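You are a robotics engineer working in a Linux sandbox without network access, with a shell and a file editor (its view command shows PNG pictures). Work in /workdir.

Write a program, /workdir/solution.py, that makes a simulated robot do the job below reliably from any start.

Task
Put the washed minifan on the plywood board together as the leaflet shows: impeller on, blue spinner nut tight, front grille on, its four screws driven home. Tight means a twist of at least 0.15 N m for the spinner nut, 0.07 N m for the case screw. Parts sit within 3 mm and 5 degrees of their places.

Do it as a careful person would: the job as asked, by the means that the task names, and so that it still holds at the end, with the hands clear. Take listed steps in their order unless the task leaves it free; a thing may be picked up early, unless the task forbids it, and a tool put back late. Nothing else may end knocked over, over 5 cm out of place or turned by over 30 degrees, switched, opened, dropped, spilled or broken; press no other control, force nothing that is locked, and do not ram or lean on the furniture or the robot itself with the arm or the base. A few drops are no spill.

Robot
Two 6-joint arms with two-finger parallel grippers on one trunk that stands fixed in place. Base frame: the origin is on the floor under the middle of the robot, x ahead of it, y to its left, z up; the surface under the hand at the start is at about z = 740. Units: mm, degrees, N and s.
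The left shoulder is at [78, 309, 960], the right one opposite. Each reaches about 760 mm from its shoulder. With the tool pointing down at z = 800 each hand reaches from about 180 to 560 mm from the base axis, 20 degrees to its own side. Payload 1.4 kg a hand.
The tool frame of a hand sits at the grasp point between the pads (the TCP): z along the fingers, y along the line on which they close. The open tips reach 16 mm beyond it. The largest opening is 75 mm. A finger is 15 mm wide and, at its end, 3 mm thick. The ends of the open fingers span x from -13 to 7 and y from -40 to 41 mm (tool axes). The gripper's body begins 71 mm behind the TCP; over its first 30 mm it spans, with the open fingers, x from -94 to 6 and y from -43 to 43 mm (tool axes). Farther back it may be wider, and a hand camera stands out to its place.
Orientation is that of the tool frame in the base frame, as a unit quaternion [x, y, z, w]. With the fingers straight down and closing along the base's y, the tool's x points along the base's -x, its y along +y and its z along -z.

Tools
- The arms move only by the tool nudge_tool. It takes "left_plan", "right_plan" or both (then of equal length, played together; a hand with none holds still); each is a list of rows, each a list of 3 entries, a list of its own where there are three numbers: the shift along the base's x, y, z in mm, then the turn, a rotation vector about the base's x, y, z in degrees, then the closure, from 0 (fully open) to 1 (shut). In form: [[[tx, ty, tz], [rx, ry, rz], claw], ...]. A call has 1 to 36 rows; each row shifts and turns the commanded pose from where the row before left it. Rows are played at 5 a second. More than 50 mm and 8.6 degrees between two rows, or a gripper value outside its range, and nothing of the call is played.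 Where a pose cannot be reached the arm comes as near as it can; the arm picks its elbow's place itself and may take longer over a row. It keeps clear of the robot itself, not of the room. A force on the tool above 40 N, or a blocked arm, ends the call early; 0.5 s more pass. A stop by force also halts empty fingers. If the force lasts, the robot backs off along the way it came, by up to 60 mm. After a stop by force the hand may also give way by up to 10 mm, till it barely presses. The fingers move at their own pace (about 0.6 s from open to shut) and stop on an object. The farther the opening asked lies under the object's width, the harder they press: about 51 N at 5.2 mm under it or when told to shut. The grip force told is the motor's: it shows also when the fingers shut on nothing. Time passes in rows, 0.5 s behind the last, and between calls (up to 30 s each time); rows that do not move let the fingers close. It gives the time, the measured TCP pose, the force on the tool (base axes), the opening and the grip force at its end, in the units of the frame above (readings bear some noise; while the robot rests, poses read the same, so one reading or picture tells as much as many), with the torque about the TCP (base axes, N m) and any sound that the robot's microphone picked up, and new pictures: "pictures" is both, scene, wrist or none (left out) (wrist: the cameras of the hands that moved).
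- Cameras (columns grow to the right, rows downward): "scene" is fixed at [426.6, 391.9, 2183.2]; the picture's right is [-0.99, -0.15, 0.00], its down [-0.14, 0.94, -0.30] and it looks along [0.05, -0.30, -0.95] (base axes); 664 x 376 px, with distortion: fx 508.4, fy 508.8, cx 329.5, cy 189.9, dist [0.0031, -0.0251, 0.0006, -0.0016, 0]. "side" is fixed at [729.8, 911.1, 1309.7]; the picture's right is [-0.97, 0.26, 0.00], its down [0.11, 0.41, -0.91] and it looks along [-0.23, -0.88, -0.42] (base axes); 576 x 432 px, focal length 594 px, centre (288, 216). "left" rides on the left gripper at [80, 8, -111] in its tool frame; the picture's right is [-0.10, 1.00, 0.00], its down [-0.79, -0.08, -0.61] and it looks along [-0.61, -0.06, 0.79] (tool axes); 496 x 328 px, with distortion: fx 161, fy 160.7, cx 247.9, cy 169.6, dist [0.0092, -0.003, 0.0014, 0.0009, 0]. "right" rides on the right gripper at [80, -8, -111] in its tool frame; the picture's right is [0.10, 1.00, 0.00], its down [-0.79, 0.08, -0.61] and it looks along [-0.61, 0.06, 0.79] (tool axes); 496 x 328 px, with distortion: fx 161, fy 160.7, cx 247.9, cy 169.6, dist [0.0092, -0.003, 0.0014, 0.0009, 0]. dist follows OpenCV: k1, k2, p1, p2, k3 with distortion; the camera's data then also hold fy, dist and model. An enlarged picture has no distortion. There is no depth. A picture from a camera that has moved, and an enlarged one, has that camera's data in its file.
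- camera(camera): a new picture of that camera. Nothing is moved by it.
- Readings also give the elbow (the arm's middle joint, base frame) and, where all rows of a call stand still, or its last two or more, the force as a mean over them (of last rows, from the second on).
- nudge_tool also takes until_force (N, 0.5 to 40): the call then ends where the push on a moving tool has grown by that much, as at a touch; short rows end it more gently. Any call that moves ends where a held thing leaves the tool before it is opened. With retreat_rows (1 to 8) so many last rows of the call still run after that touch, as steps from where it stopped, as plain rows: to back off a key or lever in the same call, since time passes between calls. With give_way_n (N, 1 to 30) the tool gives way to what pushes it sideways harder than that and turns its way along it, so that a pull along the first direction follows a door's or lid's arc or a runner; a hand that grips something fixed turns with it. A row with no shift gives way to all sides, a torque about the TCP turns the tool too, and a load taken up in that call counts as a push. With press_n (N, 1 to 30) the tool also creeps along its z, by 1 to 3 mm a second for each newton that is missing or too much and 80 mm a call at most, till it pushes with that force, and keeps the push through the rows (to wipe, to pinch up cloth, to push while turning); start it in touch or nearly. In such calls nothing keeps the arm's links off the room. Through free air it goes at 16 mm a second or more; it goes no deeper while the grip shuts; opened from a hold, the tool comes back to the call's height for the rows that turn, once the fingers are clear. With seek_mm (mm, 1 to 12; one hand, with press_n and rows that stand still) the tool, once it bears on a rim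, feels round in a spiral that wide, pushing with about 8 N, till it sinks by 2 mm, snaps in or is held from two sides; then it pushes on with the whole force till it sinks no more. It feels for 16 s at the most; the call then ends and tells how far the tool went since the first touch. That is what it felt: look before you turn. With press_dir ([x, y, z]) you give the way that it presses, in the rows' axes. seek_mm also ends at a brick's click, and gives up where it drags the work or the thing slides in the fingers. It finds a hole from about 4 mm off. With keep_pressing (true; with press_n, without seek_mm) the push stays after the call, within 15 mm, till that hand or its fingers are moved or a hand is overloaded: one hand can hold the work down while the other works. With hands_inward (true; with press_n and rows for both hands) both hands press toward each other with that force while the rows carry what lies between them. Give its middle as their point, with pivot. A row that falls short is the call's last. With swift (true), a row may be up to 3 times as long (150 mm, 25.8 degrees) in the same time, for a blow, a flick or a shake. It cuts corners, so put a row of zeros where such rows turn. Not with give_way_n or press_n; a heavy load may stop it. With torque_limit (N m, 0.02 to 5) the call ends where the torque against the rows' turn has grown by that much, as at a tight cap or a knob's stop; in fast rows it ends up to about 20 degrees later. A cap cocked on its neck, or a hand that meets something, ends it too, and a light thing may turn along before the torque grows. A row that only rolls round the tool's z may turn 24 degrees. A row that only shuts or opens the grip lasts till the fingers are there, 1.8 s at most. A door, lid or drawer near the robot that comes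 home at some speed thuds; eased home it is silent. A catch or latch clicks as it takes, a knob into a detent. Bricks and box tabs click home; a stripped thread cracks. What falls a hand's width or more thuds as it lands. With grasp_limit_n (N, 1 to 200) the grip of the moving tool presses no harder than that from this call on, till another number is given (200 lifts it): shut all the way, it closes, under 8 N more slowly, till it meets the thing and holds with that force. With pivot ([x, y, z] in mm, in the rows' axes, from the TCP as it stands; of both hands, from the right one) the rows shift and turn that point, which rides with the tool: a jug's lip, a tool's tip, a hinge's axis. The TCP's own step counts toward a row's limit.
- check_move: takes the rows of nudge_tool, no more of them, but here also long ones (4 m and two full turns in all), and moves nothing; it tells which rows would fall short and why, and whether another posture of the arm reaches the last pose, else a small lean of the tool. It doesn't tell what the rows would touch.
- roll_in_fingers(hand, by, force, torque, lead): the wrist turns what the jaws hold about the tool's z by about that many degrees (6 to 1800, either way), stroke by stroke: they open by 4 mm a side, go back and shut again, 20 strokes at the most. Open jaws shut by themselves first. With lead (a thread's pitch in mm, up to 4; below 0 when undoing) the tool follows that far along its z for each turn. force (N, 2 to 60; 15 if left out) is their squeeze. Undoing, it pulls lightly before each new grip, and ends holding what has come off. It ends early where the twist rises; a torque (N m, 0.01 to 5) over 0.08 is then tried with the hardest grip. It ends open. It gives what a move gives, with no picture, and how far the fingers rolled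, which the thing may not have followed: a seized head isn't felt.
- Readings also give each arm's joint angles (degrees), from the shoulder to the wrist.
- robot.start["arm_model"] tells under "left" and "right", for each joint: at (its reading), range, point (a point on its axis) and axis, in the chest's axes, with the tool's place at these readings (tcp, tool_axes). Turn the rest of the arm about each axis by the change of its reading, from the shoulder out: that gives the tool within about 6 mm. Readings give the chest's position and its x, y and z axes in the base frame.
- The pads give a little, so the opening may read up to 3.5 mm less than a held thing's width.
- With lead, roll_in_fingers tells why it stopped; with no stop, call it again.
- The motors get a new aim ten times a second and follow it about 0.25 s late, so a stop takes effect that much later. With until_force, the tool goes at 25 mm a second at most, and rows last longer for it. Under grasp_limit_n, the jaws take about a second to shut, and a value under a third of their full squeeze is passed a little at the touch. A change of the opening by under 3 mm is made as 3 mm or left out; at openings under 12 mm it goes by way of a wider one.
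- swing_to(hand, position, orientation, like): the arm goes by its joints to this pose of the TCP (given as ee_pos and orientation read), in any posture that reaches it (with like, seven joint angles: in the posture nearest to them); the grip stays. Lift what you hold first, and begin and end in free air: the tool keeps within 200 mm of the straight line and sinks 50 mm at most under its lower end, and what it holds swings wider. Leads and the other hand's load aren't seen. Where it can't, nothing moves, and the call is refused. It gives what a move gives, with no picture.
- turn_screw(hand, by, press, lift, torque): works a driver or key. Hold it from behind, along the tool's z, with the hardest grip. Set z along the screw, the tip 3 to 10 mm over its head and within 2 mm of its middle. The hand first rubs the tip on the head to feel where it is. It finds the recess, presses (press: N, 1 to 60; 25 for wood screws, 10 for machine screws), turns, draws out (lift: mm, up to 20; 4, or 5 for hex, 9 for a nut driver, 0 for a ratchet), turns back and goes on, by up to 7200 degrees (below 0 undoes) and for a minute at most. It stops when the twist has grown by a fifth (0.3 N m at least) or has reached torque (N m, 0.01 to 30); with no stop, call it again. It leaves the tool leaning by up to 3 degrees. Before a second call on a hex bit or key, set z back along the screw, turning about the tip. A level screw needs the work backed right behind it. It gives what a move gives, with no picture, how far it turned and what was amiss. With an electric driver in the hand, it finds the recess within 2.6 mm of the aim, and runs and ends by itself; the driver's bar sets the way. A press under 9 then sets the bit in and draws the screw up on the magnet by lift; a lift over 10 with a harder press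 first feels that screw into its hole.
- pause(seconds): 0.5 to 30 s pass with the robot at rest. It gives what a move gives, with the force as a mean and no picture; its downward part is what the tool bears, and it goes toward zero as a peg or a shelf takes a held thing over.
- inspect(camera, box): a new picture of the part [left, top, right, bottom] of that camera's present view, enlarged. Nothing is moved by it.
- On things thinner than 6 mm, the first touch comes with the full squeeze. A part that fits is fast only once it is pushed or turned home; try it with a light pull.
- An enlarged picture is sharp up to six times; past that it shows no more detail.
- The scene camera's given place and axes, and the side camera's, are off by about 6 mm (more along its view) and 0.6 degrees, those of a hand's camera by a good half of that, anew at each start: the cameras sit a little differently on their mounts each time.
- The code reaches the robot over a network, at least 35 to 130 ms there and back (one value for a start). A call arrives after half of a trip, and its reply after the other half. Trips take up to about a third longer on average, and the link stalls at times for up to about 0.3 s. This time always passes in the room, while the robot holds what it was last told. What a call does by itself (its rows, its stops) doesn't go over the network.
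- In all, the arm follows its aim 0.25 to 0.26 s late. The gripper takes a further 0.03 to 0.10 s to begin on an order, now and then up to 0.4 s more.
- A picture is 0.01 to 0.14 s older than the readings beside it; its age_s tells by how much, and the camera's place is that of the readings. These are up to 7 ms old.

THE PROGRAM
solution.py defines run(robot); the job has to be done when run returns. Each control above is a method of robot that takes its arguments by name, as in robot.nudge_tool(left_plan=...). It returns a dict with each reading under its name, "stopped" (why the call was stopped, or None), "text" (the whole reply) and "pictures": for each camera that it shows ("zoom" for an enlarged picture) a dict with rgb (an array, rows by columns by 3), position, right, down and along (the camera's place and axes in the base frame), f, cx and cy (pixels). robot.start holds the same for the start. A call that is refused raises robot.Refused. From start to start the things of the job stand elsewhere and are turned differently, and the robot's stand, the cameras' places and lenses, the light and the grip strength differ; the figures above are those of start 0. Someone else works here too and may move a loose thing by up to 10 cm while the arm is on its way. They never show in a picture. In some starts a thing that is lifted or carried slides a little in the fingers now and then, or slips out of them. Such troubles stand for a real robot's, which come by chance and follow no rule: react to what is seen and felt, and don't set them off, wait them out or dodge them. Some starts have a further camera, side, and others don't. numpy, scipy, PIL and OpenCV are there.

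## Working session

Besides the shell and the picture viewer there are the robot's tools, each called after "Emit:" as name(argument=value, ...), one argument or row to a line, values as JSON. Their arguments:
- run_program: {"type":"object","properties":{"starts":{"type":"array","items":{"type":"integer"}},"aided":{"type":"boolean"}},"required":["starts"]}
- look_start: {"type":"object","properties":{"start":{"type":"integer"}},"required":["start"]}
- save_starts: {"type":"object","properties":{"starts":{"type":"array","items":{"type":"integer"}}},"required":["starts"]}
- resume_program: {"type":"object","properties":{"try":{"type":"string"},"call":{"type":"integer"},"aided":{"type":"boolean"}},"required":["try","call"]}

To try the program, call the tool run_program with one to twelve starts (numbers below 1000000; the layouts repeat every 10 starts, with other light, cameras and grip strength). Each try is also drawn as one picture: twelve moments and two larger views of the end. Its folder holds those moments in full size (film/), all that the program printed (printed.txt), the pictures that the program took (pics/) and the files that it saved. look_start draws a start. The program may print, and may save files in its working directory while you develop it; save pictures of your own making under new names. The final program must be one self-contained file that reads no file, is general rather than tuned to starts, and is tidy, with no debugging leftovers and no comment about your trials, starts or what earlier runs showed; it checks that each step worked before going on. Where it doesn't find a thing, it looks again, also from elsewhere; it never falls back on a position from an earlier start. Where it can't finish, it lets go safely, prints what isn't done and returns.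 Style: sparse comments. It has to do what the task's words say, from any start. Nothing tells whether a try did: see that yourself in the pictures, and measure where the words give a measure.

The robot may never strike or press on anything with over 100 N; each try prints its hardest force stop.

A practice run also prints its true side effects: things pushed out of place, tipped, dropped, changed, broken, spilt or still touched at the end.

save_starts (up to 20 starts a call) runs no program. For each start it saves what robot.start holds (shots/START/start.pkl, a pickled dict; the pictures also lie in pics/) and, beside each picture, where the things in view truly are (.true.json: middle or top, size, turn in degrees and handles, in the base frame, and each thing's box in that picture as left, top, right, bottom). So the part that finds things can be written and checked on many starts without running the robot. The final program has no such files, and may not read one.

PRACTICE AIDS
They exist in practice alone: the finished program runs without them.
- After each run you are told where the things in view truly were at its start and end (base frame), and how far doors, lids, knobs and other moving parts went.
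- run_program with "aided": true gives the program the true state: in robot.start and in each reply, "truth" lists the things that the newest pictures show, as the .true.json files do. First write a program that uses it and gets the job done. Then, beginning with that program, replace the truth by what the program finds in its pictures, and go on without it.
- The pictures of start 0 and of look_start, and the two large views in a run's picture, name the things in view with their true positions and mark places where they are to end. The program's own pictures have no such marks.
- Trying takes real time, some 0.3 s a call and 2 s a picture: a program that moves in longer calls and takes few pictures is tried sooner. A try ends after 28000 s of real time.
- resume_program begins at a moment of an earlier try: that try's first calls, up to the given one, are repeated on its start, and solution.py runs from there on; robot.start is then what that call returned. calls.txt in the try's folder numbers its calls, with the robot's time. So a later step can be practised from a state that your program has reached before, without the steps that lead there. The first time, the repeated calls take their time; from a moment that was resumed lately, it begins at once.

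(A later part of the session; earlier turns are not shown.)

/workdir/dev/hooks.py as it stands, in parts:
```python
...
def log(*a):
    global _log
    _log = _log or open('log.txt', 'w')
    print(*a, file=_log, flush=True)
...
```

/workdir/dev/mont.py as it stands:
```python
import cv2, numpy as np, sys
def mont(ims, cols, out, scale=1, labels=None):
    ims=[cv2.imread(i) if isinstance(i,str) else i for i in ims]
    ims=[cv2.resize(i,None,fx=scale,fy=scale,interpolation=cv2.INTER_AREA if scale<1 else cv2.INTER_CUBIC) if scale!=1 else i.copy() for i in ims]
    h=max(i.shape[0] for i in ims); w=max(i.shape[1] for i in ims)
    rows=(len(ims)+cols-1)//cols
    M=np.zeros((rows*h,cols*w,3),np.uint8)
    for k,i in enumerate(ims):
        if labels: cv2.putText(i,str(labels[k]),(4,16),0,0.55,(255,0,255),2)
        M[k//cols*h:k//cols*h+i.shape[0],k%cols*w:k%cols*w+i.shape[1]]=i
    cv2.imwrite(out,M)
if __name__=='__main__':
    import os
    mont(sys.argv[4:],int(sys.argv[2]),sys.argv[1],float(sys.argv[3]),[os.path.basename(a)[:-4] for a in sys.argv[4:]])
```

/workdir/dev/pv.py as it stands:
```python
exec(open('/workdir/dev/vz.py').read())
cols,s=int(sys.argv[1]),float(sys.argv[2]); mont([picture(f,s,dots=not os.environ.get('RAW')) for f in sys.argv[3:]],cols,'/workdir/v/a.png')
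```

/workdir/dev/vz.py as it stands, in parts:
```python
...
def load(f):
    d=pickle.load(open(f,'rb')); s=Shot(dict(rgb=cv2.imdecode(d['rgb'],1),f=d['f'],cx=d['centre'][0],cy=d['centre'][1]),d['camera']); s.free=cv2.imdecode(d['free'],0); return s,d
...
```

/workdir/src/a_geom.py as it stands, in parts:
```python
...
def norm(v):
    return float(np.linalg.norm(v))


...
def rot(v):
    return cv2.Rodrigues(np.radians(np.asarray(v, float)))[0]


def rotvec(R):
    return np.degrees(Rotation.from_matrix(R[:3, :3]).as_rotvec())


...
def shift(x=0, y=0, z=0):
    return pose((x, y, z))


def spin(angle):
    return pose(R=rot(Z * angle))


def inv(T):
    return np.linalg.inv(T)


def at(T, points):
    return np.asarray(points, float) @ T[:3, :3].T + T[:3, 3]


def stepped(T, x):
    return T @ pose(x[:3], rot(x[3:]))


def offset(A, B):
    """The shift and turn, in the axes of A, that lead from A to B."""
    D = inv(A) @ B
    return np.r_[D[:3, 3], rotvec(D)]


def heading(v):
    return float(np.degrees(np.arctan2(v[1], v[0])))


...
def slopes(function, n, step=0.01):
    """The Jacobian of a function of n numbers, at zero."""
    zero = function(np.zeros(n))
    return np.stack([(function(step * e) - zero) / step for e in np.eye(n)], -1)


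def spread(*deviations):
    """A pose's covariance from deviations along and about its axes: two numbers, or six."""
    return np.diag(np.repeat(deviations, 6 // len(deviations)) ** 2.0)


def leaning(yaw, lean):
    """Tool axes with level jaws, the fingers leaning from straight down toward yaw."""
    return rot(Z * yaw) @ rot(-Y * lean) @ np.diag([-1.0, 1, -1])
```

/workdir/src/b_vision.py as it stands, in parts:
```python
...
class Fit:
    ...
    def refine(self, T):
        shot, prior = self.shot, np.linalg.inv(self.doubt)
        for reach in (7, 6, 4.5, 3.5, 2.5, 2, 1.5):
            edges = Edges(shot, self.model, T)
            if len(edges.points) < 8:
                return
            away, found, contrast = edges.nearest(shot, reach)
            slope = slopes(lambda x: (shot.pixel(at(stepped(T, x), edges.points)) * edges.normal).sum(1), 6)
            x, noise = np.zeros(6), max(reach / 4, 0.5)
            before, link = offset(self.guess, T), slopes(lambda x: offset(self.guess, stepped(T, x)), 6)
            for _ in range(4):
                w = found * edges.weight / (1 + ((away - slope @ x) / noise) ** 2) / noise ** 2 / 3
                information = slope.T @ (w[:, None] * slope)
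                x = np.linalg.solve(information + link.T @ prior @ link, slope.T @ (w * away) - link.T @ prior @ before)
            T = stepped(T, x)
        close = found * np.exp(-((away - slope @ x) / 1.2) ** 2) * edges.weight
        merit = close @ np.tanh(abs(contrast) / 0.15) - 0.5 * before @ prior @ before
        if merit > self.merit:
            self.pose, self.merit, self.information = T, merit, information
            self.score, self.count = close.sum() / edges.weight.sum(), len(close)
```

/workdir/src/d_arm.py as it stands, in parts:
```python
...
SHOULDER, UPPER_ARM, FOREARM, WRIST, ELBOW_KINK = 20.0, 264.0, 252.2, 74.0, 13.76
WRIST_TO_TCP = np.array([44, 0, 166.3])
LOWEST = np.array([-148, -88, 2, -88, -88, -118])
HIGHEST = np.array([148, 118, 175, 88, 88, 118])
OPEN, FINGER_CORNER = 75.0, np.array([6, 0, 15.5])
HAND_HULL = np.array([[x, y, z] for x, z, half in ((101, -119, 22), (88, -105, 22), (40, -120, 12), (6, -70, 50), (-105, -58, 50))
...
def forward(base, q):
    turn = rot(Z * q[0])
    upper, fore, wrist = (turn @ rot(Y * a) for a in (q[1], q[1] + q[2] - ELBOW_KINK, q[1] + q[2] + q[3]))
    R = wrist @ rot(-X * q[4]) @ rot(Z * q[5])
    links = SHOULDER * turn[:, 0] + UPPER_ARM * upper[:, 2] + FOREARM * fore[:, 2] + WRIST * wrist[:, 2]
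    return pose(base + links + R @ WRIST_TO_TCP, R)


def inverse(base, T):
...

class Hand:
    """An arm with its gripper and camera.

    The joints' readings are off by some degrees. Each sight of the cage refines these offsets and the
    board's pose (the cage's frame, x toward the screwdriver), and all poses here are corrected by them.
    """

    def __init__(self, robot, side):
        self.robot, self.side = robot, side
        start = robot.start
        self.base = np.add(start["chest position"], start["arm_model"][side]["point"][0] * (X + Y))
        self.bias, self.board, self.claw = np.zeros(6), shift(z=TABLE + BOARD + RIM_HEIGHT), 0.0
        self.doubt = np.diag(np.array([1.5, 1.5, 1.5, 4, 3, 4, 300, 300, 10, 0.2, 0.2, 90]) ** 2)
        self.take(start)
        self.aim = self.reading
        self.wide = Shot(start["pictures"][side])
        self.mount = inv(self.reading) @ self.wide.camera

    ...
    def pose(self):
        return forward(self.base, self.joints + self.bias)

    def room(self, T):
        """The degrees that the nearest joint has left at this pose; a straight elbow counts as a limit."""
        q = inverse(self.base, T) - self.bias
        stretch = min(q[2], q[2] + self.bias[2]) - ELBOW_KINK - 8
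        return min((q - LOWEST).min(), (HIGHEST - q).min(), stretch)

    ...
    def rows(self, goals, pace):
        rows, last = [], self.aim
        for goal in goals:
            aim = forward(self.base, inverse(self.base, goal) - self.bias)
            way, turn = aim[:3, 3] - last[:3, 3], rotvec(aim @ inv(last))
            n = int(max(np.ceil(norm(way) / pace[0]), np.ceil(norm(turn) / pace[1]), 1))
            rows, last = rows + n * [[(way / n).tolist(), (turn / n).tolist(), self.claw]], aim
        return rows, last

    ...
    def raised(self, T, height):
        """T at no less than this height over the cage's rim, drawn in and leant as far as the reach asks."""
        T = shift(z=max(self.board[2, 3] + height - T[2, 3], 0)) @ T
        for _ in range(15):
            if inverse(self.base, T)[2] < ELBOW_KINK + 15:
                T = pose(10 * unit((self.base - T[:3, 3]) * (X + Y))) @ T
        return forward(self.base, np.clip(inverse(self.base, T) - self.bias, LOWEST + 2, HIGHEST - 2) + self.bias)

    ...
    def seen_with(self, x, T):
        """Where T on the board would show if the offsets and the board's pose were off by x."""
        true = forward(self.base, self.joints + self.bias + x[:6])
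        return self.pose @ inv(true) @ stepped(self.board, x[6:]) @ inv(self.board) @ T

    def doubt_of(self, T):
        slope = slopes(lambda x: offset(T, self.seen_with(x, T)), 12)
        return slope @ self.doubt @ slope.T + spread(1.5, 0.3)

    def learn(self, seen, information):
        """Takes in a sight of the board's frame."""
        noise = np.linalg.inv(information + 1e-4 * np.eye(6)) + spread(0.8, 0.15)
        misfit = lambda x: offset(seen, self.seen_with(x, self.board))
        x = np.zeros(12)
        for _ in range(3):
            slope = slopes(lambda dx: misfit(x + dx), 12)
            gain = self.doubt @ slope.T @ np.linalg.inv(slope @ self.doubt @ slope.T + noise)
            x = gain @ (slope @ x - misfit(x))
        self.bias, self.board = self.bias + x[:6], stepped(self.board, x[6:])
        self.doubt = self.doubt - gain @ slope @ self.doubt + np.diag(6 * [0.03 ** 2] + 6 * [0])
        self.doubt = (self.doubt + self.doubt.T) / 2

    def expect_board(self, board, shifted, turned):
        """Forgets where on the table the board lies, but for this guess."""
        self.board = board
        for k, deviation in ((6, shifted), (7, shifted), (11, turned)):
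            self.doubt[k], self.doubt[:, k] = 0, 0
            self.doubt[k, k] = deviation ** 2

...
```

```bash
cd /workdir && cat > dev/t16.py <<'EOF'
exec(open('/workdir/dev/vz.py').read())
from scipy.optimize import least_squares
def E(x): return pose(x[:3],rot(x[3:]))
def fwd(base,q,G):
    T=pose(base)@E(G[0])@spin(q[0])@shift(SHOULDER)@E(G[1])@pose(R=rot(Y*q[1]))@shift(z=UPPER_ARM)@E(G[2])@pose(R=rot(Y*(q[2]-ELBOW_KINK)))@shift(z=FOREARM)@E(G[3])
    T=T@pose(R=rot(Y*(q[3]+ELBOW_KINK)))@shift(z=WRIST)@E(G[4])@pose(R=rot(-X*q[4]))@E(G[5])@spin(q[5])@pose(WRIST_TO_TCP)@E(G[6])
    return T
st=int(sys.argv[1])
D=[pickle.load(open(f,'rb')) for f in sorted(glob.glob(f'/workdir/runs/016_start{st}/f*_cage.pkl'))][:-22]; D=[d for d in D if d['score']>.7 and norm(d['meta']['mount']-D[-1]['meta']['mount'])<1e-6]
base=D[0]['meta']['base']; mount=D[-1]['meta']['mount']; B0={4:pose((620,22,841),rot(Z*-135)),2:pose((539,78,841),rot(Z*-76))}[st]
rel=[inv(d['camera'])@d['pose'] for d in D]
def basis(q):
    r=np.radians(q); o={}
    for k in range(6):
        for h in (1,2,3):
            o[f's{h}q{k}']=np.sin(h*r[k]); o[f'c{h}q{k}']=np.cos(h*r[k])
    o['sfore']=np.sin(r[1]+r[2]-.24); o['swrist']=np.sin(r[1]+r[2]+r[3]); return o
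names=[('bias',j) for j in range(6)]+[('board',j) for j in range(6)]+[('G',i,j) for i in range(7) for j in range(6)]+[('scale',),('depth',)]+[('f',j,b) for j in range(6) for b in basis(np.zeros(6))]
names+=[('cart',j,b) for j in range(3) for b in basis(np.zeros(6))]
def raw(p):
    out=[]
    for d,r in zip(D,rel):
        q=d['meta']['joints']; b=basis(q); dq=np.zeros(6); G=np.zeros((7,6)); bd=np.zeros(6); r=r.copy(); c=np.zeros(3)
        for n,v in p.items():
            if n[0]=='bias': dq[n[1]]+=v
            elif n[0]=='board': bd[n[1]]+=v
            elif n[0]=='G': G[n[1],n[2]]+=v
            elif n[0]=='scale': r[:3,3]*=1+v/100
            elif n[0]=='depth': r[2,3]*=1+v/100
            elif n[0]=='cart': c[n[1]]+=v*b[n[2]]
            else: dq[n[1]]+=v*b[n[2]]
        out.append(offset(stepped(B0,bd),pose(c)@fwd(base,q+dq,G)@mount@r))
    return np.array(out)
W=np.array([.7,.7,.7,.15,.15,.15])
use=[('bias',j) for j in range(6)]+[('board',j) for j in (0,1,2,5)]; x=np.zeros(len(use))
for it in range(7):
    r=least_squares(lambda z:np.r_[(raw(dict(zip(use,z)))/W).ravel(),z/30],x); x=r.x; p=dict(zip(use,x)); R0=raw(p)
    print('cost %.0f'%r.cost,R0.std(0),{k:round(v,1) for k,v in p.items()} if it in(0,3,6) else '')
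    if it==0: print(np.c_[R0,[d['meta']['joints'] for d in D]].round(1))
    sc=[]
    for n in names:
        if n in use: continue
        col=np.r_[((raw({**p,n:.01})-R0)/W).ravel()/.01,np.zeros(len(use))]; J=np.r_[np.c_[r.jac,col],[[0]*len(use)+[1/30]]]; f=np.r_[r.fun,0]
        s=np.linalg.lstsq(J,-f,rcond=None)[0]; sc.append((round(.5*((J@s+f)**2).sum()),n,round(s[-1],1)))
    sc.sort(); print('   ',sc[:4]); use.append(sc[0][1]); x=np.r_[x,0]
EOF
python3 dev/t16.py 4
```

```text
cost 695 [4.09 4.18 2.82 0.14 0.29 0.2 ] {('bias', 0): np.float64(0.5), ('bias', 1): np.float64(1.0), ('bias', 2): np.float64(7.7), ('bias', 3): np.float64(-14.4), ('bias', 4): np.float64(0.4), ('bias', 5): np.float64(2.3), ('board', 0): np.float64(-20.1), ('board', 1): np.float64(5.5), ('board', 2): np.float64(-42.4), ('board', 5): np.float64(1.0)}
[[  0.8   3.3  -2.5  -0.1  -0.2  -0.2  41.3  47.6  53.5  47.6 -28.9  30.5]
 [ -0.6   3.   -4.   -0.1  -0.4  -0.1  30.3  12.1  95.3  33.4  -1.2  -1. ]
 [  0.9  -2.3   1.5   0.1   0.2   0.2  22.3  52.6  39.6  58.7  19.5 -27.7]
 [  0.3  -2.7   3.2   0.    0.1   0.   30.1  57.1  27.   66.9  -0.7  -1.6]
 [  4.9  -5.3   2.2  -0.1   0.1   0.2  50.2  67.2  26.8  63.1 -55.1  53.2]
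 [  5.2  -5.6   3.3   0.2   0.5   0.3  10.9  63.   28.7  66.6  49.2 -57.6]
 [ -7.8   6.1  -1.5  -0.3  -0.1  -0.2  30.5  34.3  55.   61.9  -0.5  -1.6]
 [ -0.1   4.3  -3.3  -0.1  -0.5  -0.2  30.8  -7.7 115.2  28.5  -1.4  -1.6]
 [ -8.7   4.8  -5.1  -0.3  -0.5  -0.4  62.2  38.1  52.4  76.2 -47.5  61.6]
 [ -5.3   6.7  -2.3  -0.2   0.1  -0.1  -2.9  33.6  60.5  72.1  47.  -66. ]
 [  3.9  -2.5   1.    0.1   0.    0.   29.9  58.2  35.9  51.7  -0.9  -1.9]
 [  0.2  -5.4   4.2  -0.    0.2   0.1  38.9  60.1  24.7  68.5 -24.6  30.2]
 [  0.4  -3.5   1.9   0.    0.2   0.4  21.   54.   35.1  63.   23.4 -33.4]
 [  2.8  -0.6   0.4   0.1   0.   -0.   30.3  54.   41.8  49.6  -0.6  -1.9]
 [  3.   -0.3   1.    0.1   0.1  -0.1  30.3  53.7  42.7  49.2  -0.7  -1.9]]
    [(180, ('cart', 0, 's1q2'), np.float64(-44.5)), (182, ('cart', 0, 'c2q2'), np.float64(16.4)), (198, ('cart', 0, 'c1q1'), np.float64(-41.0)), (231, ('cart', 0, 'c2q1'), np.float64(-14.4))]
cost 165 [1.56 1.62 1.68 0.14 0.24 0.21] 
    [(115, ('G', 2, 2), np.float64(8.0)), (116, ('f', 1, 's1q2'), np.float64(-1.1)), (118, ('f', 1, 'c2q2'), np.float64(0.4)), (126, ('f', 2, 's1q2'), np.float64(-1.3))]
cost 115 [1.29 1.35 1.14 0.14 0.24 0.21] 
    [(93, ('f', 1, 's1q2'), np.float64(-0.8)), (94, ('cart', 0, 'c1q0'), np.float64(9.8)), (94, ('cart', 0, 'c2q0'), np.float64(3.2)), (94, ('f', 1, 'c2q2'), np.float64(0.3))]
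cost 93 [1.22 1.5  0.84 0.11 0.12 0.21] {('bias', 0): np.float64(-0.1), ('bias', 1): np.float64(1.6), ('bias', 2): np.float64(-1.8), ('bias', 3): np.float64(-4.9), ('bias', 4): np.float64(0.1), ('bias', 5): np.float64(2.5), ('board', 0): np.float64(-0.2), ('board', 1): np.float64(-4.5), ('board', 2): np.float64(3.0), ('board', 5): np.float64(0.1), ('cart', 0, 's1q2'): np.float64(-37.1), ('G', 2, 2): np.float64(5.8), ('f', 1, 's1q2'): np.float64(-0.8)}
    [(61, ('cart', 0, 'c1q0'), np.float64(12.1)), (63, ('cart', 0, 'c2q0'), np.float64(4.0)), (68, ('cart', 0, 's2q5'), np.float64(-2.2)), (69, ('cart', 0, 's1q5'), np.float64(-2.7))]
cost 61 [0.55 1.24 0.79 0.11 0.1  0.21] 
    [(53, ('cart', 0, 'c1q3'), np.float64(5.8)), (53, ('cart', 0, 'c2q3'), np.float64(2.7)), (53, ('cart', 0, 's1q3'), np.float64(-7.8)), (53, ('cart', 0, 's3q3'), np.float64(1.9))]
cost 53 [0.33 1.12 0.78 0.1  0.09 0.21] 
    [(46, ('f', 0, 'c1q1'), np.float64(0.5)), (46, ('f', 4, 'c3q5'), np.float64(0.1)), (47, ('cart', 2, 's2q3'), np.float64(-4.3)), (47, ('cart', 2, 's3q0'), np.float64(-1.6))]
cost 46 [0.35 1.08 0.77 0.1  0.09 0.17] {('bias', 0): np.float64(-3.1), ('bias', 1): np.float64(1.3), ('bias', 2): np.float64(0.1), ('bias', 3): np.float64(-6.3), ('bias', 4): np.float64(0.1), ('bias', 5): np.float64(2.6), ('board', 0): np.float64(0.6), ('board', 1): np.float64(33.8), ('board', 2): np.float64(-2.1), ('board', 5): np.float64(-2.6), ('cart', 0, 's1q2'): np.float64(-34.8), ('G', 2, 2): np.float64(5.2), ('f', 1, 's1q2'): np.float64(-1.1), ('cart', 0, 'c1q0'): np.float64(9.5), ('cart', 0, 'c1q3'): np.float64(6.5), ('f', 0, 'c1q1'): np.float64(0.5)}
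    [(41, ('cart', 2, 's2q3'), np.float64(-4.1)), (41, ('cart', 2, 's3q0'), np.float64(-1.5)), (41, ('f', 1, 's2q3'), np.float64(0.4)), (42, ('cart', 0, 'c3q2'), np.float64(1.7))]
```

View /workdir/runs/016_start4/film.png

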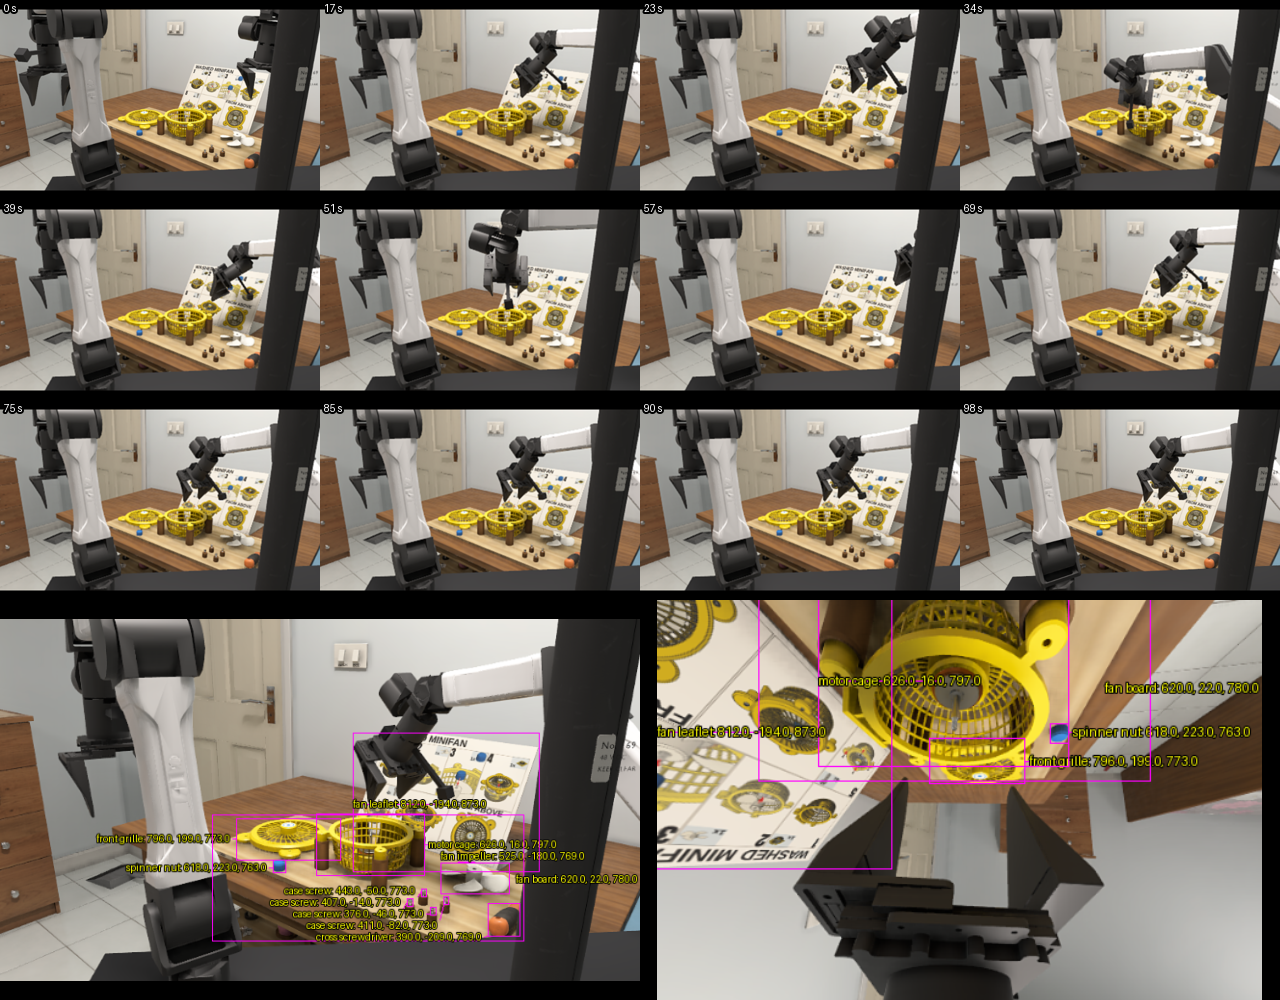

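```bash
cd /workdir && cat runs/016_start4/printed.txt | cut -c1-400; python3 dev/pv.py 3 0.7 runs/016_start4/f0{09,12,13,10,14,19}_cage.pkl
```

```text
(no output)
```

View /workdir/v/a.png

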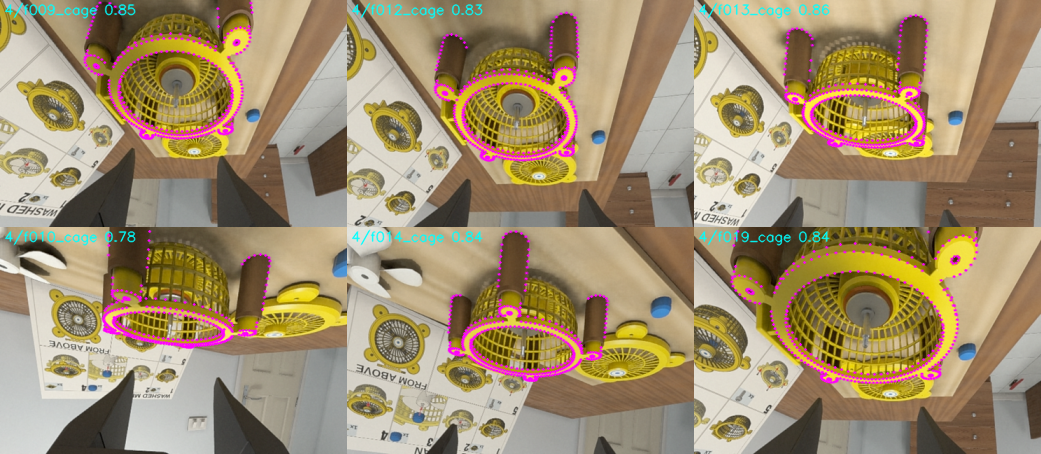

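```bash
cd /workdir && cat > dev/t17.py <<'EOF'
exec(open('/workdir/dev/vz.py').read())
st=4;B=pose((620,22,841),rot(Z*-135))
fs=sorted(glob.glob(f'/workdir/runs/016_start{st}/f*_cage.pkl'))[:-22]
rows=[]
for f in fs[1:]:
    d=pickle.load(open(f,'rb'))
    if d['score']<.7 or 'f003' in f: continue
    m=d['meta']; H=B@inv(d['pose'])@m['hand']; q=m['joints']
    Rd=forward(m['base'],q); M=forward(m['base'],q+[0,0,0,-5.6,0,2.6])
    w=at(Rd,-WRIST_TO_TCP)
    rows.append(np.r_[int(f[-12:-9]),q[:5],Rd[:3,3],H[:3,3]-Rd[:3,3],H[:3,3]-M[:3,3]])
rows=np.array(rows); print(rows[np.argsort(rows[:,-3])].round(1))
EOF
python3 dev/t17.py; python3 - <<'EOF'
import pickle,glob
for s in (0,2,4):
    st=pickle.load(open(f'/workdir/shots/{s}/start.pkl','rb')) if glob.glob(f'/workdir/shots/{s}/start.pkl') else None
    print(st['chest position'],st['chest axes'])
print([k for k in st])
EOF
head -c 1500 runs/016_start4/calls.txt
```

```text
[[  14.    62.2   38.1   52.4   76.2  -47.5  358.5   59.6 1011.6  -18.3   21.1    7.1  -28.3    0.7    3.3]
 [  13.    30.8   -7.7  115.2   28.5   -1.4  381.8 -114.5 1002.1  -11.4    9.8   20.1  -26.9   -1.7    5.9]
 [   7.    30.3   12.1   95.3   33.4   -1.2  445.8  -79.4  988.2   -9.5    9.1   18.3  -26.    -2.9    5.8]
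 [  15.    -2.9   33.6   60.5   72.1   47.   513.3 -229.2 1007.2   -4.9   -3.2    9.6  -23.8   -2.8    5.2]
 [  12.    30.5   34.3   55.    61.9   -0.5  483.8  -53.9 1009.4   -4.7   13.3   11.5  -22.9    0.3    2.8]
 [   5.    41.3   47.6   53.5   47.6  -28.9  516.7   19.8  933.3   -6.1   15.4   11.9  -21.7   -0.2    2.4]
 [  20.    30.3   53.7   42.7   49.2   -0.7  564.3   -9.8  925.7    2.9   12.3   10.1  -14.4   -0.1   -0.6]
 [  19.    30.3   54.    41.8   49.6   -0.6  565.5   -8.8  927.7    3.1   12.2   10.8  -14.2   -0.3   -0.1]
 [   8.    22.3   52.6   39.6   58.7   19.5  562.9  -55.2  944.     6.2    7.2    8.5  -12.2   -2.1   -0.5]
 [  16.    29.9   58.2   35.9   51.7   -0.9  574.4   -8.6  918.3    6.1   11.8    9.8  -11.4   -0.6   -0.8]
 [  18.    21.    54.    35.1   63.    23.4  562.8  -60.2  953.1    8.5    6.3    8.1  -10.    -2.4   -0.6]
 [  10.    50.2   67.2   26.8   63.1  -55.1  510.9   59.   912.3    2.8   16.6    2.9   -9.8    0.5   -3.1]
 [   9.    30.1   57.1   27.    66.9   -0.7  543.4  -23.5  956.7   10.3   13.4    7.1   -8.     0.6   -1.6]
 [  17.    38.9   60.1   24.7   68.5  -24.6  525.    12.7  946.9    9.3   15.9    4.8   -7.6    0.2   -3.2]
 [  11.    10.9   63.    28.7   66.6   49.2  588.6  -95.1  927.8   10.4    1.1    4.5   -7.    -3.    -1.9]]
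[0.0, 0.1, 959.9] [[1.0, -0.0001, 0.0], [0.0001, 1.0, 0.0], [0.0, 0.0, 1.0]]
[0.0, -0.1, 960.0] [[1.0, 0.0002, 0.0], [-0.0002, 1.0, 0.0], [0.0, 0.0, 1.0]]
[-0.2, -0.2, 960.0] [[1.0, 0.0, 0.0], [0.0, 1.0, 0.0], [0.0, 0.0, 1.0]]
['stopped', 'text', 'time', 'left_ee_pos', 'left_orientation', 'left_ft_force', 'left_moment', 'left_finger_gap', 'left_grasp_force', 'left_joint angles', 'left_elbow', 'right_ee_pos', 'right_orientation', 'right_ft_force', 'right_moment', 'right_finger_gap', 'right_grasp_force', 'right_joint angles', 'right_elbow', 'chest position', 'chest axes', 'pictures', 'arm_model']
1 2.4 s nudge_tool
2 4.7 s nudge_tool
3 4.8 s inspect
4 9.1 s nudge_tool
5 9.9 s nudge_tool
6 9.9 s inspect
7 10.1 s check_move
8 13.1 s nudge_tool
9 13.1 s inspect
10 13.9 s check_move
11 17.1 s nudge_tool
12 18.0 s nudge_tool
13 18.1 s inspect
14 18.7 s check_move
15 21.3 s nudge_tool
16 22.0 s nudge_tool
17 22.1 s inspect
18 22.7 s check_move
19 25.3 s nudge_tool
20 26.0 s nudge_tool
21 26.1 s inspect
22 26.7 s check_move
23 28.7 s nudge_tool
24 29.4 s nudge_tool
25 29.5 s inspect
26 30.1 s check_move
27 32.9 s nudge_tool
28 33.6 s nudge_tool
29 33.6 s inspect
30 34.3 s check_move
31 38.8 s nudge_tool
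32 38.9 s inspect
33 39.5 s check_move
34 42.2 s nudge_tool
35 43.1 s nudge_tool
36 43.2 s inspect
37 43.8 s check_move
38 46.2 s nudge_tool
39 46.9 s nudge_tool
40 46.9 s inspect
41 47.5 s check_move
42 50.6 s nudge_tool
43 50.7 s inspect
44 51.3 s check_move
45 56.1 s nudge_tool
46 56.8 s nudge_tool
47 56.9 s inspect
48 57.5 s check_move
49 60.7 s nudge_tool
50 61.4 s nudge_tool
51 61.5 s inspect
52 62.1 s check_move
53 64.5 s nudge_tool
54 65.2 s nudge_tool
55 65.3 s inspect
56 65.9 s check_move
57 69.1 s nudge_tool
58 69.1 s inspect
59 69.7 s check_move
60 72.1 s nudge_tool
61 72.9 s nudge_tool
62 73.6 s nudge_tool
63 73.7 s inspect
64 74.7 s nudge_tool
65 74.7 s inspect
66 75.7 s nudge_tool
67 75.8 s inspect
68 76.8 s nudge_tool
69 76.8 s inspect
70 77.8 s nudge_tool
71 77.8 s inspect
72 78.8 s nudge_tool
73 78.9 s inspect
74 79.9 s nudge_tool
75 79.9 s inspect
76 80.9 s
```

```bash
cd /workdir && cat > dev/t18.py <<'EOF'
exec(open('/workdir/dev/vz.py').read())
from scipy.optimize import least_squares
def jac(base,q):
    T=forward(base,q); return slopes(lambda x: np.r_[forward(base,q+x)[:3,3],rotvec(forward(base,q+x)@inv(T))],6)
def fit(D,B0,mode,show=False):
    base=D[0]['meta']['base']; mount=D[-1]['meta']['mount']; rel=[inv(d['camera'])@d['pose'] for d in D]
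    def true(q,p):
        b,v,cap=p[:6],p[6:9],p[9]+9
        qt=q+b
        for _ in range(1 if mode[0]=='r' else 4):
            J=jac(base,qt if mode[0]!='m' else (qt+q+b)/2)
            if mode[1]=='d':
                W=np.array([1,1,1,5,5,5])[:,None]; Jw=J*W; c=Jw.T@np.linalg.solve(Jw@Jw.T+(cap/20)**2*np.eye(6),np.r_[v,0,0,0])
            else:
                c=np.linalg.solve(J,np.r_[v,0,0,0]); c*=min(1,cap/(abs(c).max() if mode[1]=='x' else norm(c)))
            qt=q+b+c
        return forward(base,qt)
    def raw(p): return np.array([offset(stepped(B0,np.r_[p[10:12],0,0,0,p[12]]),true(d['meta']['joints'],p)@stepped(mount,p[13:19])@r) for d,r in zip(D,rel)])
    sig=np.array([3,3,3,5,4,4,30,30,30,10,1,1,.4,1,1,1,.3,.3,.3]); x0=np.zeros(19); x0[[3,5,6,8]]=(-5.6,2.6,-27,5) if B0[0,3]>600 else 0
    r=least_squares(lambda p:np.r_[(raw(p)/[.7,.7,.7,.15,.15,.15]).ravel(),p/sig],x0)
    print(mode,'cost %.0f'%r.cost,raw(r.x).std(0),'\n   ',r.x)
    if show: print(np.c_[raw(r.x),[d['meta']['joints'] for d in D]].round(1))
st=int(sys.argv[1]); B0={4:pose((620,22,841),rot(Z*-135)),2:pose((539,78,841),rot(Z*-76))}[st]
D=[pickle.load(open(f,'rb')) for f in sorted(glob.glob(f'/workdir/runs/016_start{st}/f*_cage.pkl'))][:-22]; D=[d for d in D if d['score']>.7 and norm(d['meta']['mount']-D[-1]['meta']['mount'])<1e-6]
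for mode in sys.argv[2:]: fit(D,B0,mode,mode.endswith('!'))
EOF
timeout 500 python3 dev/t18.py 4 rx rn tx tn mx mn
```

```text
rx cost 64 [0.63 0.76 0.51 0.13 0.24 0.21] 
    [ -0.07   1.15  -1.22  -5.55   0.22   2.54 -26.17  -2.13   8.15  -0.83  -1.67   0.6    0.26   0.7    0.16  -1.94  -0.06   0.08  -0.08]
rn cost 62 [0.57 0.76 0.5  0.13 0.24 0.21] 
    [ -0.09   1.11  -1.14  -5.6    0.23   2.55 -26.51  -2.13   8.54   1.4   -1.31   0.49   0.24   0.77   0.02  -1.87  -0.04   0.09  -0.09]
tx cost 78 [0.61 0.95 0.76 0.16 0.24 0.21] 
    [ -0.08   0.95  -0.74  -5.76   0.12   2.58 -25.19  -2.7    8.09  -2.31  -2.36   0.75   0.21   0.79  -0.84  -1.23  -0.14   0.13  -0.06]
tn cost 76 [0.51 0.98 0.76 0.15 0.25 0.21] 
    [ -0.13   0.88  -0.53  -5.92   0.13   2.57 -25.83  -2.83   9.17  -0.28  -1.8    0.59   0.2    0.89  -1.19  -1.01  -0.12   0.15  -0.06]
mx cost 68 [0.61 0.83 0.59 0.14 0.24 0.21] 
    [ -0.1    1.11  -1.11  -5.59   0.17   2.57 -26.27  -2.44   7.92  -1.34  -1.9    0.63   0.2    0.81  -0.42  -1.45  -0.1    0.11  -0.08]
mn cost 65 [0.53 0.83 0.58 0.14 0.24 0.21] 
    [ -0.14   1.07  -0.99  -5.67   0.18   2.58 -26.8   -2.47   8.59   0.87  -1.43   0.5    0.18   0.91  -0.67  -1.3   -0.09   0.13  -0.09]
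```

```bash
cd /workdir && cat > dev/t19.py <<'EOF'
exec(open('/workdir/dev/vz.py').read())
from scipy.optimize import least_squares
def jac(base,q):
    T=forward(base,q); return slopes(lambda x: np.r_[forward(base,q+x)[:3,3],rotvec(forward(base,q+x)@inv(T))],6)
TB={0:((600,-51),-139),2:((539,78),-76),4:((620,22),-135)}
def fit(D,B0,st,side):
    base=D[0]['meta']['base']; mount=D[-1]['meta']['mount']; rel=[inv(d['camera'])@d['pose'] for d in D]
    Js=[np.linalg.inv(jac(base,d['meta']['joints']))[:,:3] for d in D]
    def raw(p):
        out=[]
        for d,r,Ji in zip(D,rel,Js):
            c=Ji@p[6:9]; c*=min(1,8/max(abs(c).max(),1e-9))
            out.append(offset(stepped(B0,np.r_[p[10:12],0,0,0,p[12]]),forward(base,d['meta']['joints']+p[:6]+c)@stepped(mount,p[13:19])@r))
        return np.array(out)
    sig=np.array([2,2,2,5,4,4,30,30,30,10,1,1,.4,1,1,1,.3,.3,.3]); x0=np.zeros(19)
    r=least_squares(lambda p:np.r_[(raw(p)/[.7,.7,.7,.15,.15,.15]).ravel(),p/sig],x0)
    s=pickle.load(open(f'/workdir/shots/{st}/start.pkl','rb')); T0=pose(s[side+'_ee_pos'],Rotation.from_quat(s[side+'_orientation']).as_matrix()); q0=inverse(base,T0)
    q1=inverse(base,pose(base+(350,0,-160),leaning(0,0)))
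    print(st,side,len(D),'cost %.0f'%r.cost,raw(r.x).std(0),'\n   bias',r.x[:6],'v',r.x[6:9],'-e(start)',(T0-forward(base,q0+r.x[:6]))[:3,3],'q0',q0.round(),'-e(ahead)',(forward(base,q1)-forward(base,q1+r.x[:6]))[:3,3])
import re
for run in ['016_start4','016_start2','014_start0','014_start2','014_start4','014_start9']:
    st=int(run.split('start')[1]); L=open(f'/workdir/runs/{run}/log.txt').read()
    tb=[eval(m) for m in re.findall(r'\(\[[-\d., ]+\], [-\d.]+\)',L)]
    A=[pickle.load(open(f,'rb')) for f in sorted(glob.glob(f'/workdir/runs/{run}/f*_cage.pkl'))]
    if run<'015':
        ix=[int(f[-12:-9]) for f in sorted(glob.glob(f'/workdir/runs/{run}/f*_cage.pkl'))]; h=int(glob.glob(f'/workdir/runs/{run}/f*_holders.pkl')[0][-15:-12])
    if 'meta' not in A[0] or A[0]['meta'] is None: print(run,'no meta'); continue
    if run>'016': A=A[:-22]
    D=[d for d in A if d['score']>.7 and norm(d['meta']['mount']-A[-1]['meta']['mount'])<1e-6]
    fit(D,pose((*tb[0][0][:2],841),rot(Z*tb[0][1])),st,'right')
EOF
timeout 500 python3 dev/t19.py
```

```text
4 right 15 cost 692 [3.95 3.61 3.09 0.17 0.27 0.21] 
   bias [  0.3    0.4    5.32 -11.19   0.18   1.37] v [-8.66 -2.12 28.22] -e(start) [-23.77 -15.57  28.01] q0 [27. 10. 84. 86.  0. 27.] -e(ahead) [-10.47  -3.45  25.03]
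2 right 15 cost 65 [1.02 0.86 0.93 0.17 0.09 0.15] 
   bias [-0.06  0.48  0.97 -1.17  2.53 -1.6 ] v [  2.53 -10.14   7.96] -e(start) [ 1.72 -5.75  5.47] q0 [26.  7. 92. 81.  0. 26.] -e(ahead) [ 2.74 -5.74  6.43]
014_start0 no meta
014_start2 no meta
014_start4 no meta
014_start9 no meta
```

```bash
cd /workdir && python3 - <<'EOF'
import re
s=open('src/d_arm.py').read()
s=s.replace('''class Hand:
    """An arm with its gripper and camera.

    The joints' readings are off by some degrees. Each sight of the cage refines these offsets and the
    board's pose (the cage's frame, x toward the screwdriver), and all poses here are corrected by them.
    """
''','''def joint_errors(q, bias):
    """How far the joints are from their readings q.

    bias holds six fixed offsets, which turn the tool but hardly shift it in mid reach, and the shift
    that is left there. Near full stretch the joints cannot make up for the offsets' whole shift.
    """
    q = np.r_[q[:2], max(q[2], ELBOW_KINK + 2), q[3:]]
    way = bias[6:] + (forward(0, MID_REACH) - forward(0, MID_REACH + bias[:6]))[:3, 3]
    made_up = 1000 * (inverse(0, pose(way / 1000) @ forward(0, q)) - q)
    return bias[:6] + made_up * 8 / max(abs(made_up).max(), 8)


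class Hand:
    """An arm with its gripper and camera.

    The joints' readings are off by some degrees. Each sight of the fan refines these errors and the
    board's pose (the cage's frame, x toward the screwdriver), and all poses here are corrected by them.
    """
''')
s=s.replace("OPEN, FINGER_CORNER =","MID_REACH = np.array([0, 25, 110, 45, 0, 0])\nOPEN, FINGER_CORNER =")
s=s.replace("self.bias, self.board, self.claw = np.zeros(6)","self.bias, self.board, self.claw = np.zeros(9)")
s=s.replace("[1.5, 1.5, 1.5, 4, 3, 4, 300, 300, 10, 0.2, 0.2, 90]","[1, 1, 1, 4, 3, 4, 4, 4, 7, 300, 300, 1, 0.2, 0.2, 90]")
s=s.replace('''        return forward(self.base, self.joints + self.bias)

    def room(self, T):
        """The degrees that the nearest joint has left at this pose; a straight elbow counts as a limit."""
        q = inverse(self.base, T) - self.bias
        stretch = min(q[2], q[2] + self.bias[2]) - ELBOW_KINK - 8
''','''        return self.true_pose(self.joints, self.bias)

    def true_pose(self, q, bias):
        return forward(self.base, q + joint_errors(q, bias))

    def angles(self, T):
        """What the joints read when the hand truly has this pose."""
        q = true = inverse(self.base, T)
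        for _ in range(5):
            q = true - joint_errors(q, self.bias)
        return q

    def room(self, T):
        """The degrees that the nearest joint has left at this pose; a straight elbow counts as a limit."""
        q = self.angles(T)
        stretch = min(q[2], inverse(self.base, T)[2]) - ELBOW_KINK - 8
''')
s=s.replace("aim = forward(self.base, inverse(self.base, goal) - self.bias)","aim = forward(self.base, self.angles(goal))")
s=s.replace("return forward(self.base, np.clip(inverse(self.base, T) - self.bias, LOWEST + 2, HIGHEST - 2) + self.bias)","return self.true_pose(np.clip(self.angles(T), LOWEST + 2, HIGHEST - 2), self.bias)")
s=s.replace("""        true = forward(self.base, self.joints + self.bias + x[:6])
        return self.pose @ inv(true) @ stepped(self.board, x[6:]) @ inv(self.board) @ T""","""        true = self.true_pose(self.joints, self.bias + x[:9])
        return self.pose @ inv(true) @ stepped(self.board, x[9:]) @ inv(self.board) @ T""")
s=s.replace("self.seen_with(x, T)), 12)","self.seen_with(x, T)), 15)").replace("x = np.zeros(12)","x = np.zeros(15)").replace("misfit(x + dx), 12)","misfit(x + dx), 15)")
s=s.replace("self.bias + x[:6], stepped(self.board, x[6:])","self.bias + x[:9], stepped(self.board, x[9:])")
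s=s.replace("np.diag(6 * [0.03 ** 2] + 6 * [0])","np.diag(6 * [0.03 ** 2] + 3 * [0.2 ** 2] + 6 * [0])")
s=s.replace("((6, shifted), (7, shifted), (11, turned))","((9, shifted), (10, shifted), (14, turned))")
s=s.replace("        for _ in range(3):\n            slope = slopes(lambda dx","        for _ in range(4):\n            slope = slopes(lambda dx")
open('src/d_arm.py','w').write(s)
EOF
cat > dev/t20.py <<'EOF'
exec(open('/workdir/dev/vz.py').read())
print(inverse(0,pose((350,0,-160),leaning(0,0))), forward(0,MID_REACH)[:3,3])
for st in (4,2):
    A=[pickle.load(open(f,'rb')) for f in sorted(glob.glob(f'/workdir/runs/016_start{st}/f*_cage.pkl'))][:-20]
    A=[d for d in A if d['score']>.7]
    class Rb: start=pickle.load(open(f'/workdir/shots/{st}/start.pkl','rb'))
    h=Hand(Rb,'right'); first=True
    for d in A:
        m=d['meta']; h.joints=m['joints']; seen=h.pose@inv(m['hand'])@d['pose']
        if first:
            seen=seen@spin(90*round((({4:-135,2:-76})[st]-heading(seen[:3,0]))/90))
            h.expect_board(pose(seen[:3, 3] * (X + Y) + 841 * Z, rot(Z * heading(seen[:3, 0]))), 60, 10); h.learn(seen, np.linalg.inv(spread(3, 1))); first=False; continue
        if abs(offset(h.board,seen)[5])>20: continue
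        e=offset(h.board,seen); sd=np.sqrt(h.doubt_of(h.board).diagonal()); t=time.time(); h.learn(seen,d['information'])
        print(e.round(1),sd[:3].round(1),h.board[:3,3].round(1),h.bias.round(1),m['joints'][2].round(),'%.2f'%(time.time()-t))
EOF
python3 dev/t20.py
```

```text
[ 0.   36.88 98.15 44.98  0.    0.  ] [ 303.2     0.   -131.83]
[-3.2  8.3  2.3  0.1 -0.4 -0.3] [ 9.  10.2  6.2] [621.1  21.  841. ] [ 0.   0.4 -0.  -6.1 -0.1  2.6  0.8  0.   1.6] 53.0 0.05
[-2.9 -0.4 -2.6 -0.1 -0.3  0. ] [2.9 2.8 3. ] [621.7  25.1 841. ] [ 0.6  0.7  0.3 -6.9 -0.1  2.4  1.3 -1.1  2.6] 95.0 0.05
[-2.4 -2.1 -0.9  0.3  0.3  0.4] [2.1 3.9 2.7] [622.9  25.5 840.9] [ 0.2  0.9 -0.7 -6.1 -0.1  2.7  2.7  0.3  2.1] 40.0 0.05
[ 0.2  1.4 -0.2  0.2  0.3 -0. ] [1.8 1.8 1.9] [622.8  25.3 840.8] [ 0.3  0.9 -0.7 -6.  -0.1  2.7  3.  -0.   2.2] 27.0 0.05
[ 0.4 -0.7  1.8  0.1  0.5  0.4] [1.7 1.7 1.9] [621.6  25.9 840.9] [ 0.3  0.8 -0.4 -6.2  0.2  2.3  2.5 -0.2  2.9] 27.0 0.05
[-0.8 -2.5 -0.2  0.3  0.5  0.3] [1.6 1.7 1.8] [621.7  25.8 840.7] [ 0.2  0.9 -0.5 -6.1  0.2  2.6  2.3  0.1  2.8] 29.0 0.05
[ 3.   0.7  0.9 -0.3 -0.2 -0.4] [2.  1.8 1.8] [622.5  25.4 840.6] [ 0.1  1.  -0.7 -6.1  0.2  2.5  2.6  0.4  1.9] 55.0 0.05
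[-0.5  0.2  0.2 -0.3 -0.4 -0.2] [1.7 1.8 1.9] [622.4  25.5 840.6] [ 0.2  0.8 -0.6 -6.2  0.2  2.5  2.1  0.3  1.8] 115.0 0.05
[ 2.  -0.  -2.5 -0.5 -0.3 -0.3] [1.7 1.7 1.8] [622.1  24.5 840.4] [ 0.2  0.9 -0.7 -6.  -0.   2.5  1.7  0.5  2.2] 52.0 0.05
[-0.3  0.7 -2.5  0.  -0.2  0.1] [1.8 1.8 1.8] [621.4  24.8 840.2] [ 0.2  0.9 -0.6 -6.   0.1  2.5  1.7  0.6  2.9] 60.0 0.05
[-1.1  0.6  0.4  0.3  0.2  0.1] [1.6 1.6 1.6] [621.7  24.8 840.2] [ 0.2  0.9 -0.7 -6.   0.1  2.6  2.   0.6  2.7] 36.0 0.05
[-1.2  0.1  1.2  0.2  0.4  0.1] [1.6 1.6 1.6] [621.8  24.7 840.2] [ 0.2  1.  -0.7 -5.9  0.1  2.5  2.1  0.7  2.8] 25.0 0.04
[-1.  -2.  -0.6  0.1  0.1  0.4] [1.6 1.6 1.6] [621.9  24.8 840.2] [ 0.1  1.  -0.7 -5.9  0.1  2.6  2.1  0.6  2.8] 35.0 0.05
[ 0.3  1.4 -0.1  0.1 -0.  -0.1] [1.6 1.6 1.6] [621.9  24.8 840.2] [ 0.1  1.  -0.7 -5.9  0.1  2.6  2.1  0.8  2.8] 42.0 0.05
[ 0.3  1.2  0.7  0.1  0.1 -0.1] [1.6 1.6 1.6] [621.9  24.7 840.2] [ 0.2  1.  -0.7 -5.9  0.2  2.6  2.1  0.9  2.8] 43.0 0.05
[ 0.5  0.1 -0.5 -0.  -0.1 -0.1] [1.6 1.6 1.6] [621.9  24.7 840.2] [ 0.2  1.  -0.7 -5.9  0.2  2.6  2.1  0.9  2.8] 42.0 0.05
[ 0.1  0.5  0.3  0.1 -0.  -0. ] [1.6 1.6 1.6] [621.9  24.7 840.2] [ 0.2  1.  -0.7 -5.9  0.2  2.6  2.1  1.   2.8] 42.0 0.05
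[-1.1 -0.9  2.9  1.   0.3  0. ] [6.2 6.7 5.4] [538.3  80.2 841. ] [-0.   0.6  0.1 -0.2  1.6 -0.3 -0.   0.   1.2] 40.0 0.04
[ 1.7  0.9 -2.1 -0.5 -0.2  0.1] [1.9 2.3 2.6] [537.   79.1 841. ] [-0.   0.1  0.1  0.1  2.  -1.1 -0.2 -0.7  0.7] 53.0 0.04
[ 1.2  1.9 -1.3 -0.2  0.1 -0.2] [1.8 2.  2.5] [538.1  79.8 841. ] [ 0.1  0.3  0.6 -0.7  2.2 -1.3 -0.5 -1.4  1.4] 108.0 0.05
[ 1.3  0.4 -0.2 -0.1 -0.1 -0.2] [1.6 1.7 1.7] [537.7  79.6 841. ] [ 0.1  0.2  0.6 -0.7  2.2 -1.3 -0.8 -1.3  1.3] 41.0 0.05
[-1.1 -2.2  2.4  0.2  0.1  0. ] [1.8 1.8 1.8] [537.5  80.6 841. ] [ 0.   0.3  0.6 -0.7  2.4 -1.3 -0.2 -0.4  1.2] 37.0 0.05
[ 0.2  0.4 -1.2  0.1 -0.  -0. ] [1.7 1.6 1.7] [537.3  80.3 841. ] [ 0.   0.2  0.6 -0.6  2.5 -1.3 -0.2 -0.6  1.5] 45.0 0.04
[ 1.9  1.1 -1.3 -0.2 -0.1 -0.1] [1.6 1.7 1.6] [537.4  80.1 841. ] [ 0.1  0.2  0.6 -0.6  2.6 -1.3 -0.3 -0.6  1.7] 54.0 0.04
[-1.2  0.2  0.  -0.2  0.1  0.1] [1.6 1.7 1.9] [538.4  79.9 841. ] [ 0.   0.2  0.7 -0.8  2.5 -1.3 -0.2 -0.9  1.7] 126.0 0.05
[ 1.   0.2  1.4 -0.2  0.3 -0.1] [1.7 1.6 1.8] [538.8  80.5 841. ] [ 0.2  0.4  0.8 -0.9  2.6 -1.3  0.8 -0.8  2. ] 66.0 0.04
[-2.2 -1.6 -2.8 -0.1 -0.1  0.3] [1.7 1.6 1.8] [537.3  80.9 841. ] [ 0.3  0.6  0.9 -1.2  2.7 -1.3  0.7 -1.8  3. ] 76.0 0.04
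[ 1.   0.1  0.2  0.1  0.  -0.1] [1.6 1.6 1.6] [536.5  80.9 841. ] [ 0.4  0.6  0.9 -1.2  2.7 -1.3  0.4 -1.7  3. ] 51.0 0.05
[-0.   0.   0.9  0.   0.1 -0.1] [1.6 1.6 1.6] [536.  81. 841.] [ 0.5  0.6  0.9 -1.2  2.7 -1.3  0.3 -1.9  2.9] 40.0 0.05
[-1.7 -0.6 -0.3  0.  -0.   0.3] [1.6 1.6 1.6] [536.7  81.  841. ] [ 0.4  0.6  1.  -1.2  2.7 -1.3  0.8 -2.   3. ] 51.0 0.04
[-1.5 -0.5  0.   0.1 -0.   0.1] [1.6 1.6 1.6] [537.5  80.9 841. ] [ 0.3  0.6  1.  -1.2  2.7 -1.3  1.2 -2.1  3. ] 30.0 0.05
[-1.  -0.2  0.7 -0.   0.   0.2] [1.6 1.6 1.6] [538.5  80.8 841. ] [ 0.1  0.7  0.9 -1.1  2.7 -1.3  1.7 -2.   2.9] 30.0 0.04
[-0.5 -0.  -0.2 -0.  -0.   0. ] [1.6 1.6 1.6] [538.7  80.8 841. ] [ 0.1  0.7  0.9 -1.1  2.7 -1.3  1.8 -2.   2.9] 30.0 0.04
[-0.5 -0.2  0.5  0.  -0.1  0. ] [1.6 1.6 1.6] [539.   80.8 841. ] [ 0.   0.7  0.9 -1.1  2.7 -1.3  2.  -2.   2.9] 31.0 0.05
```

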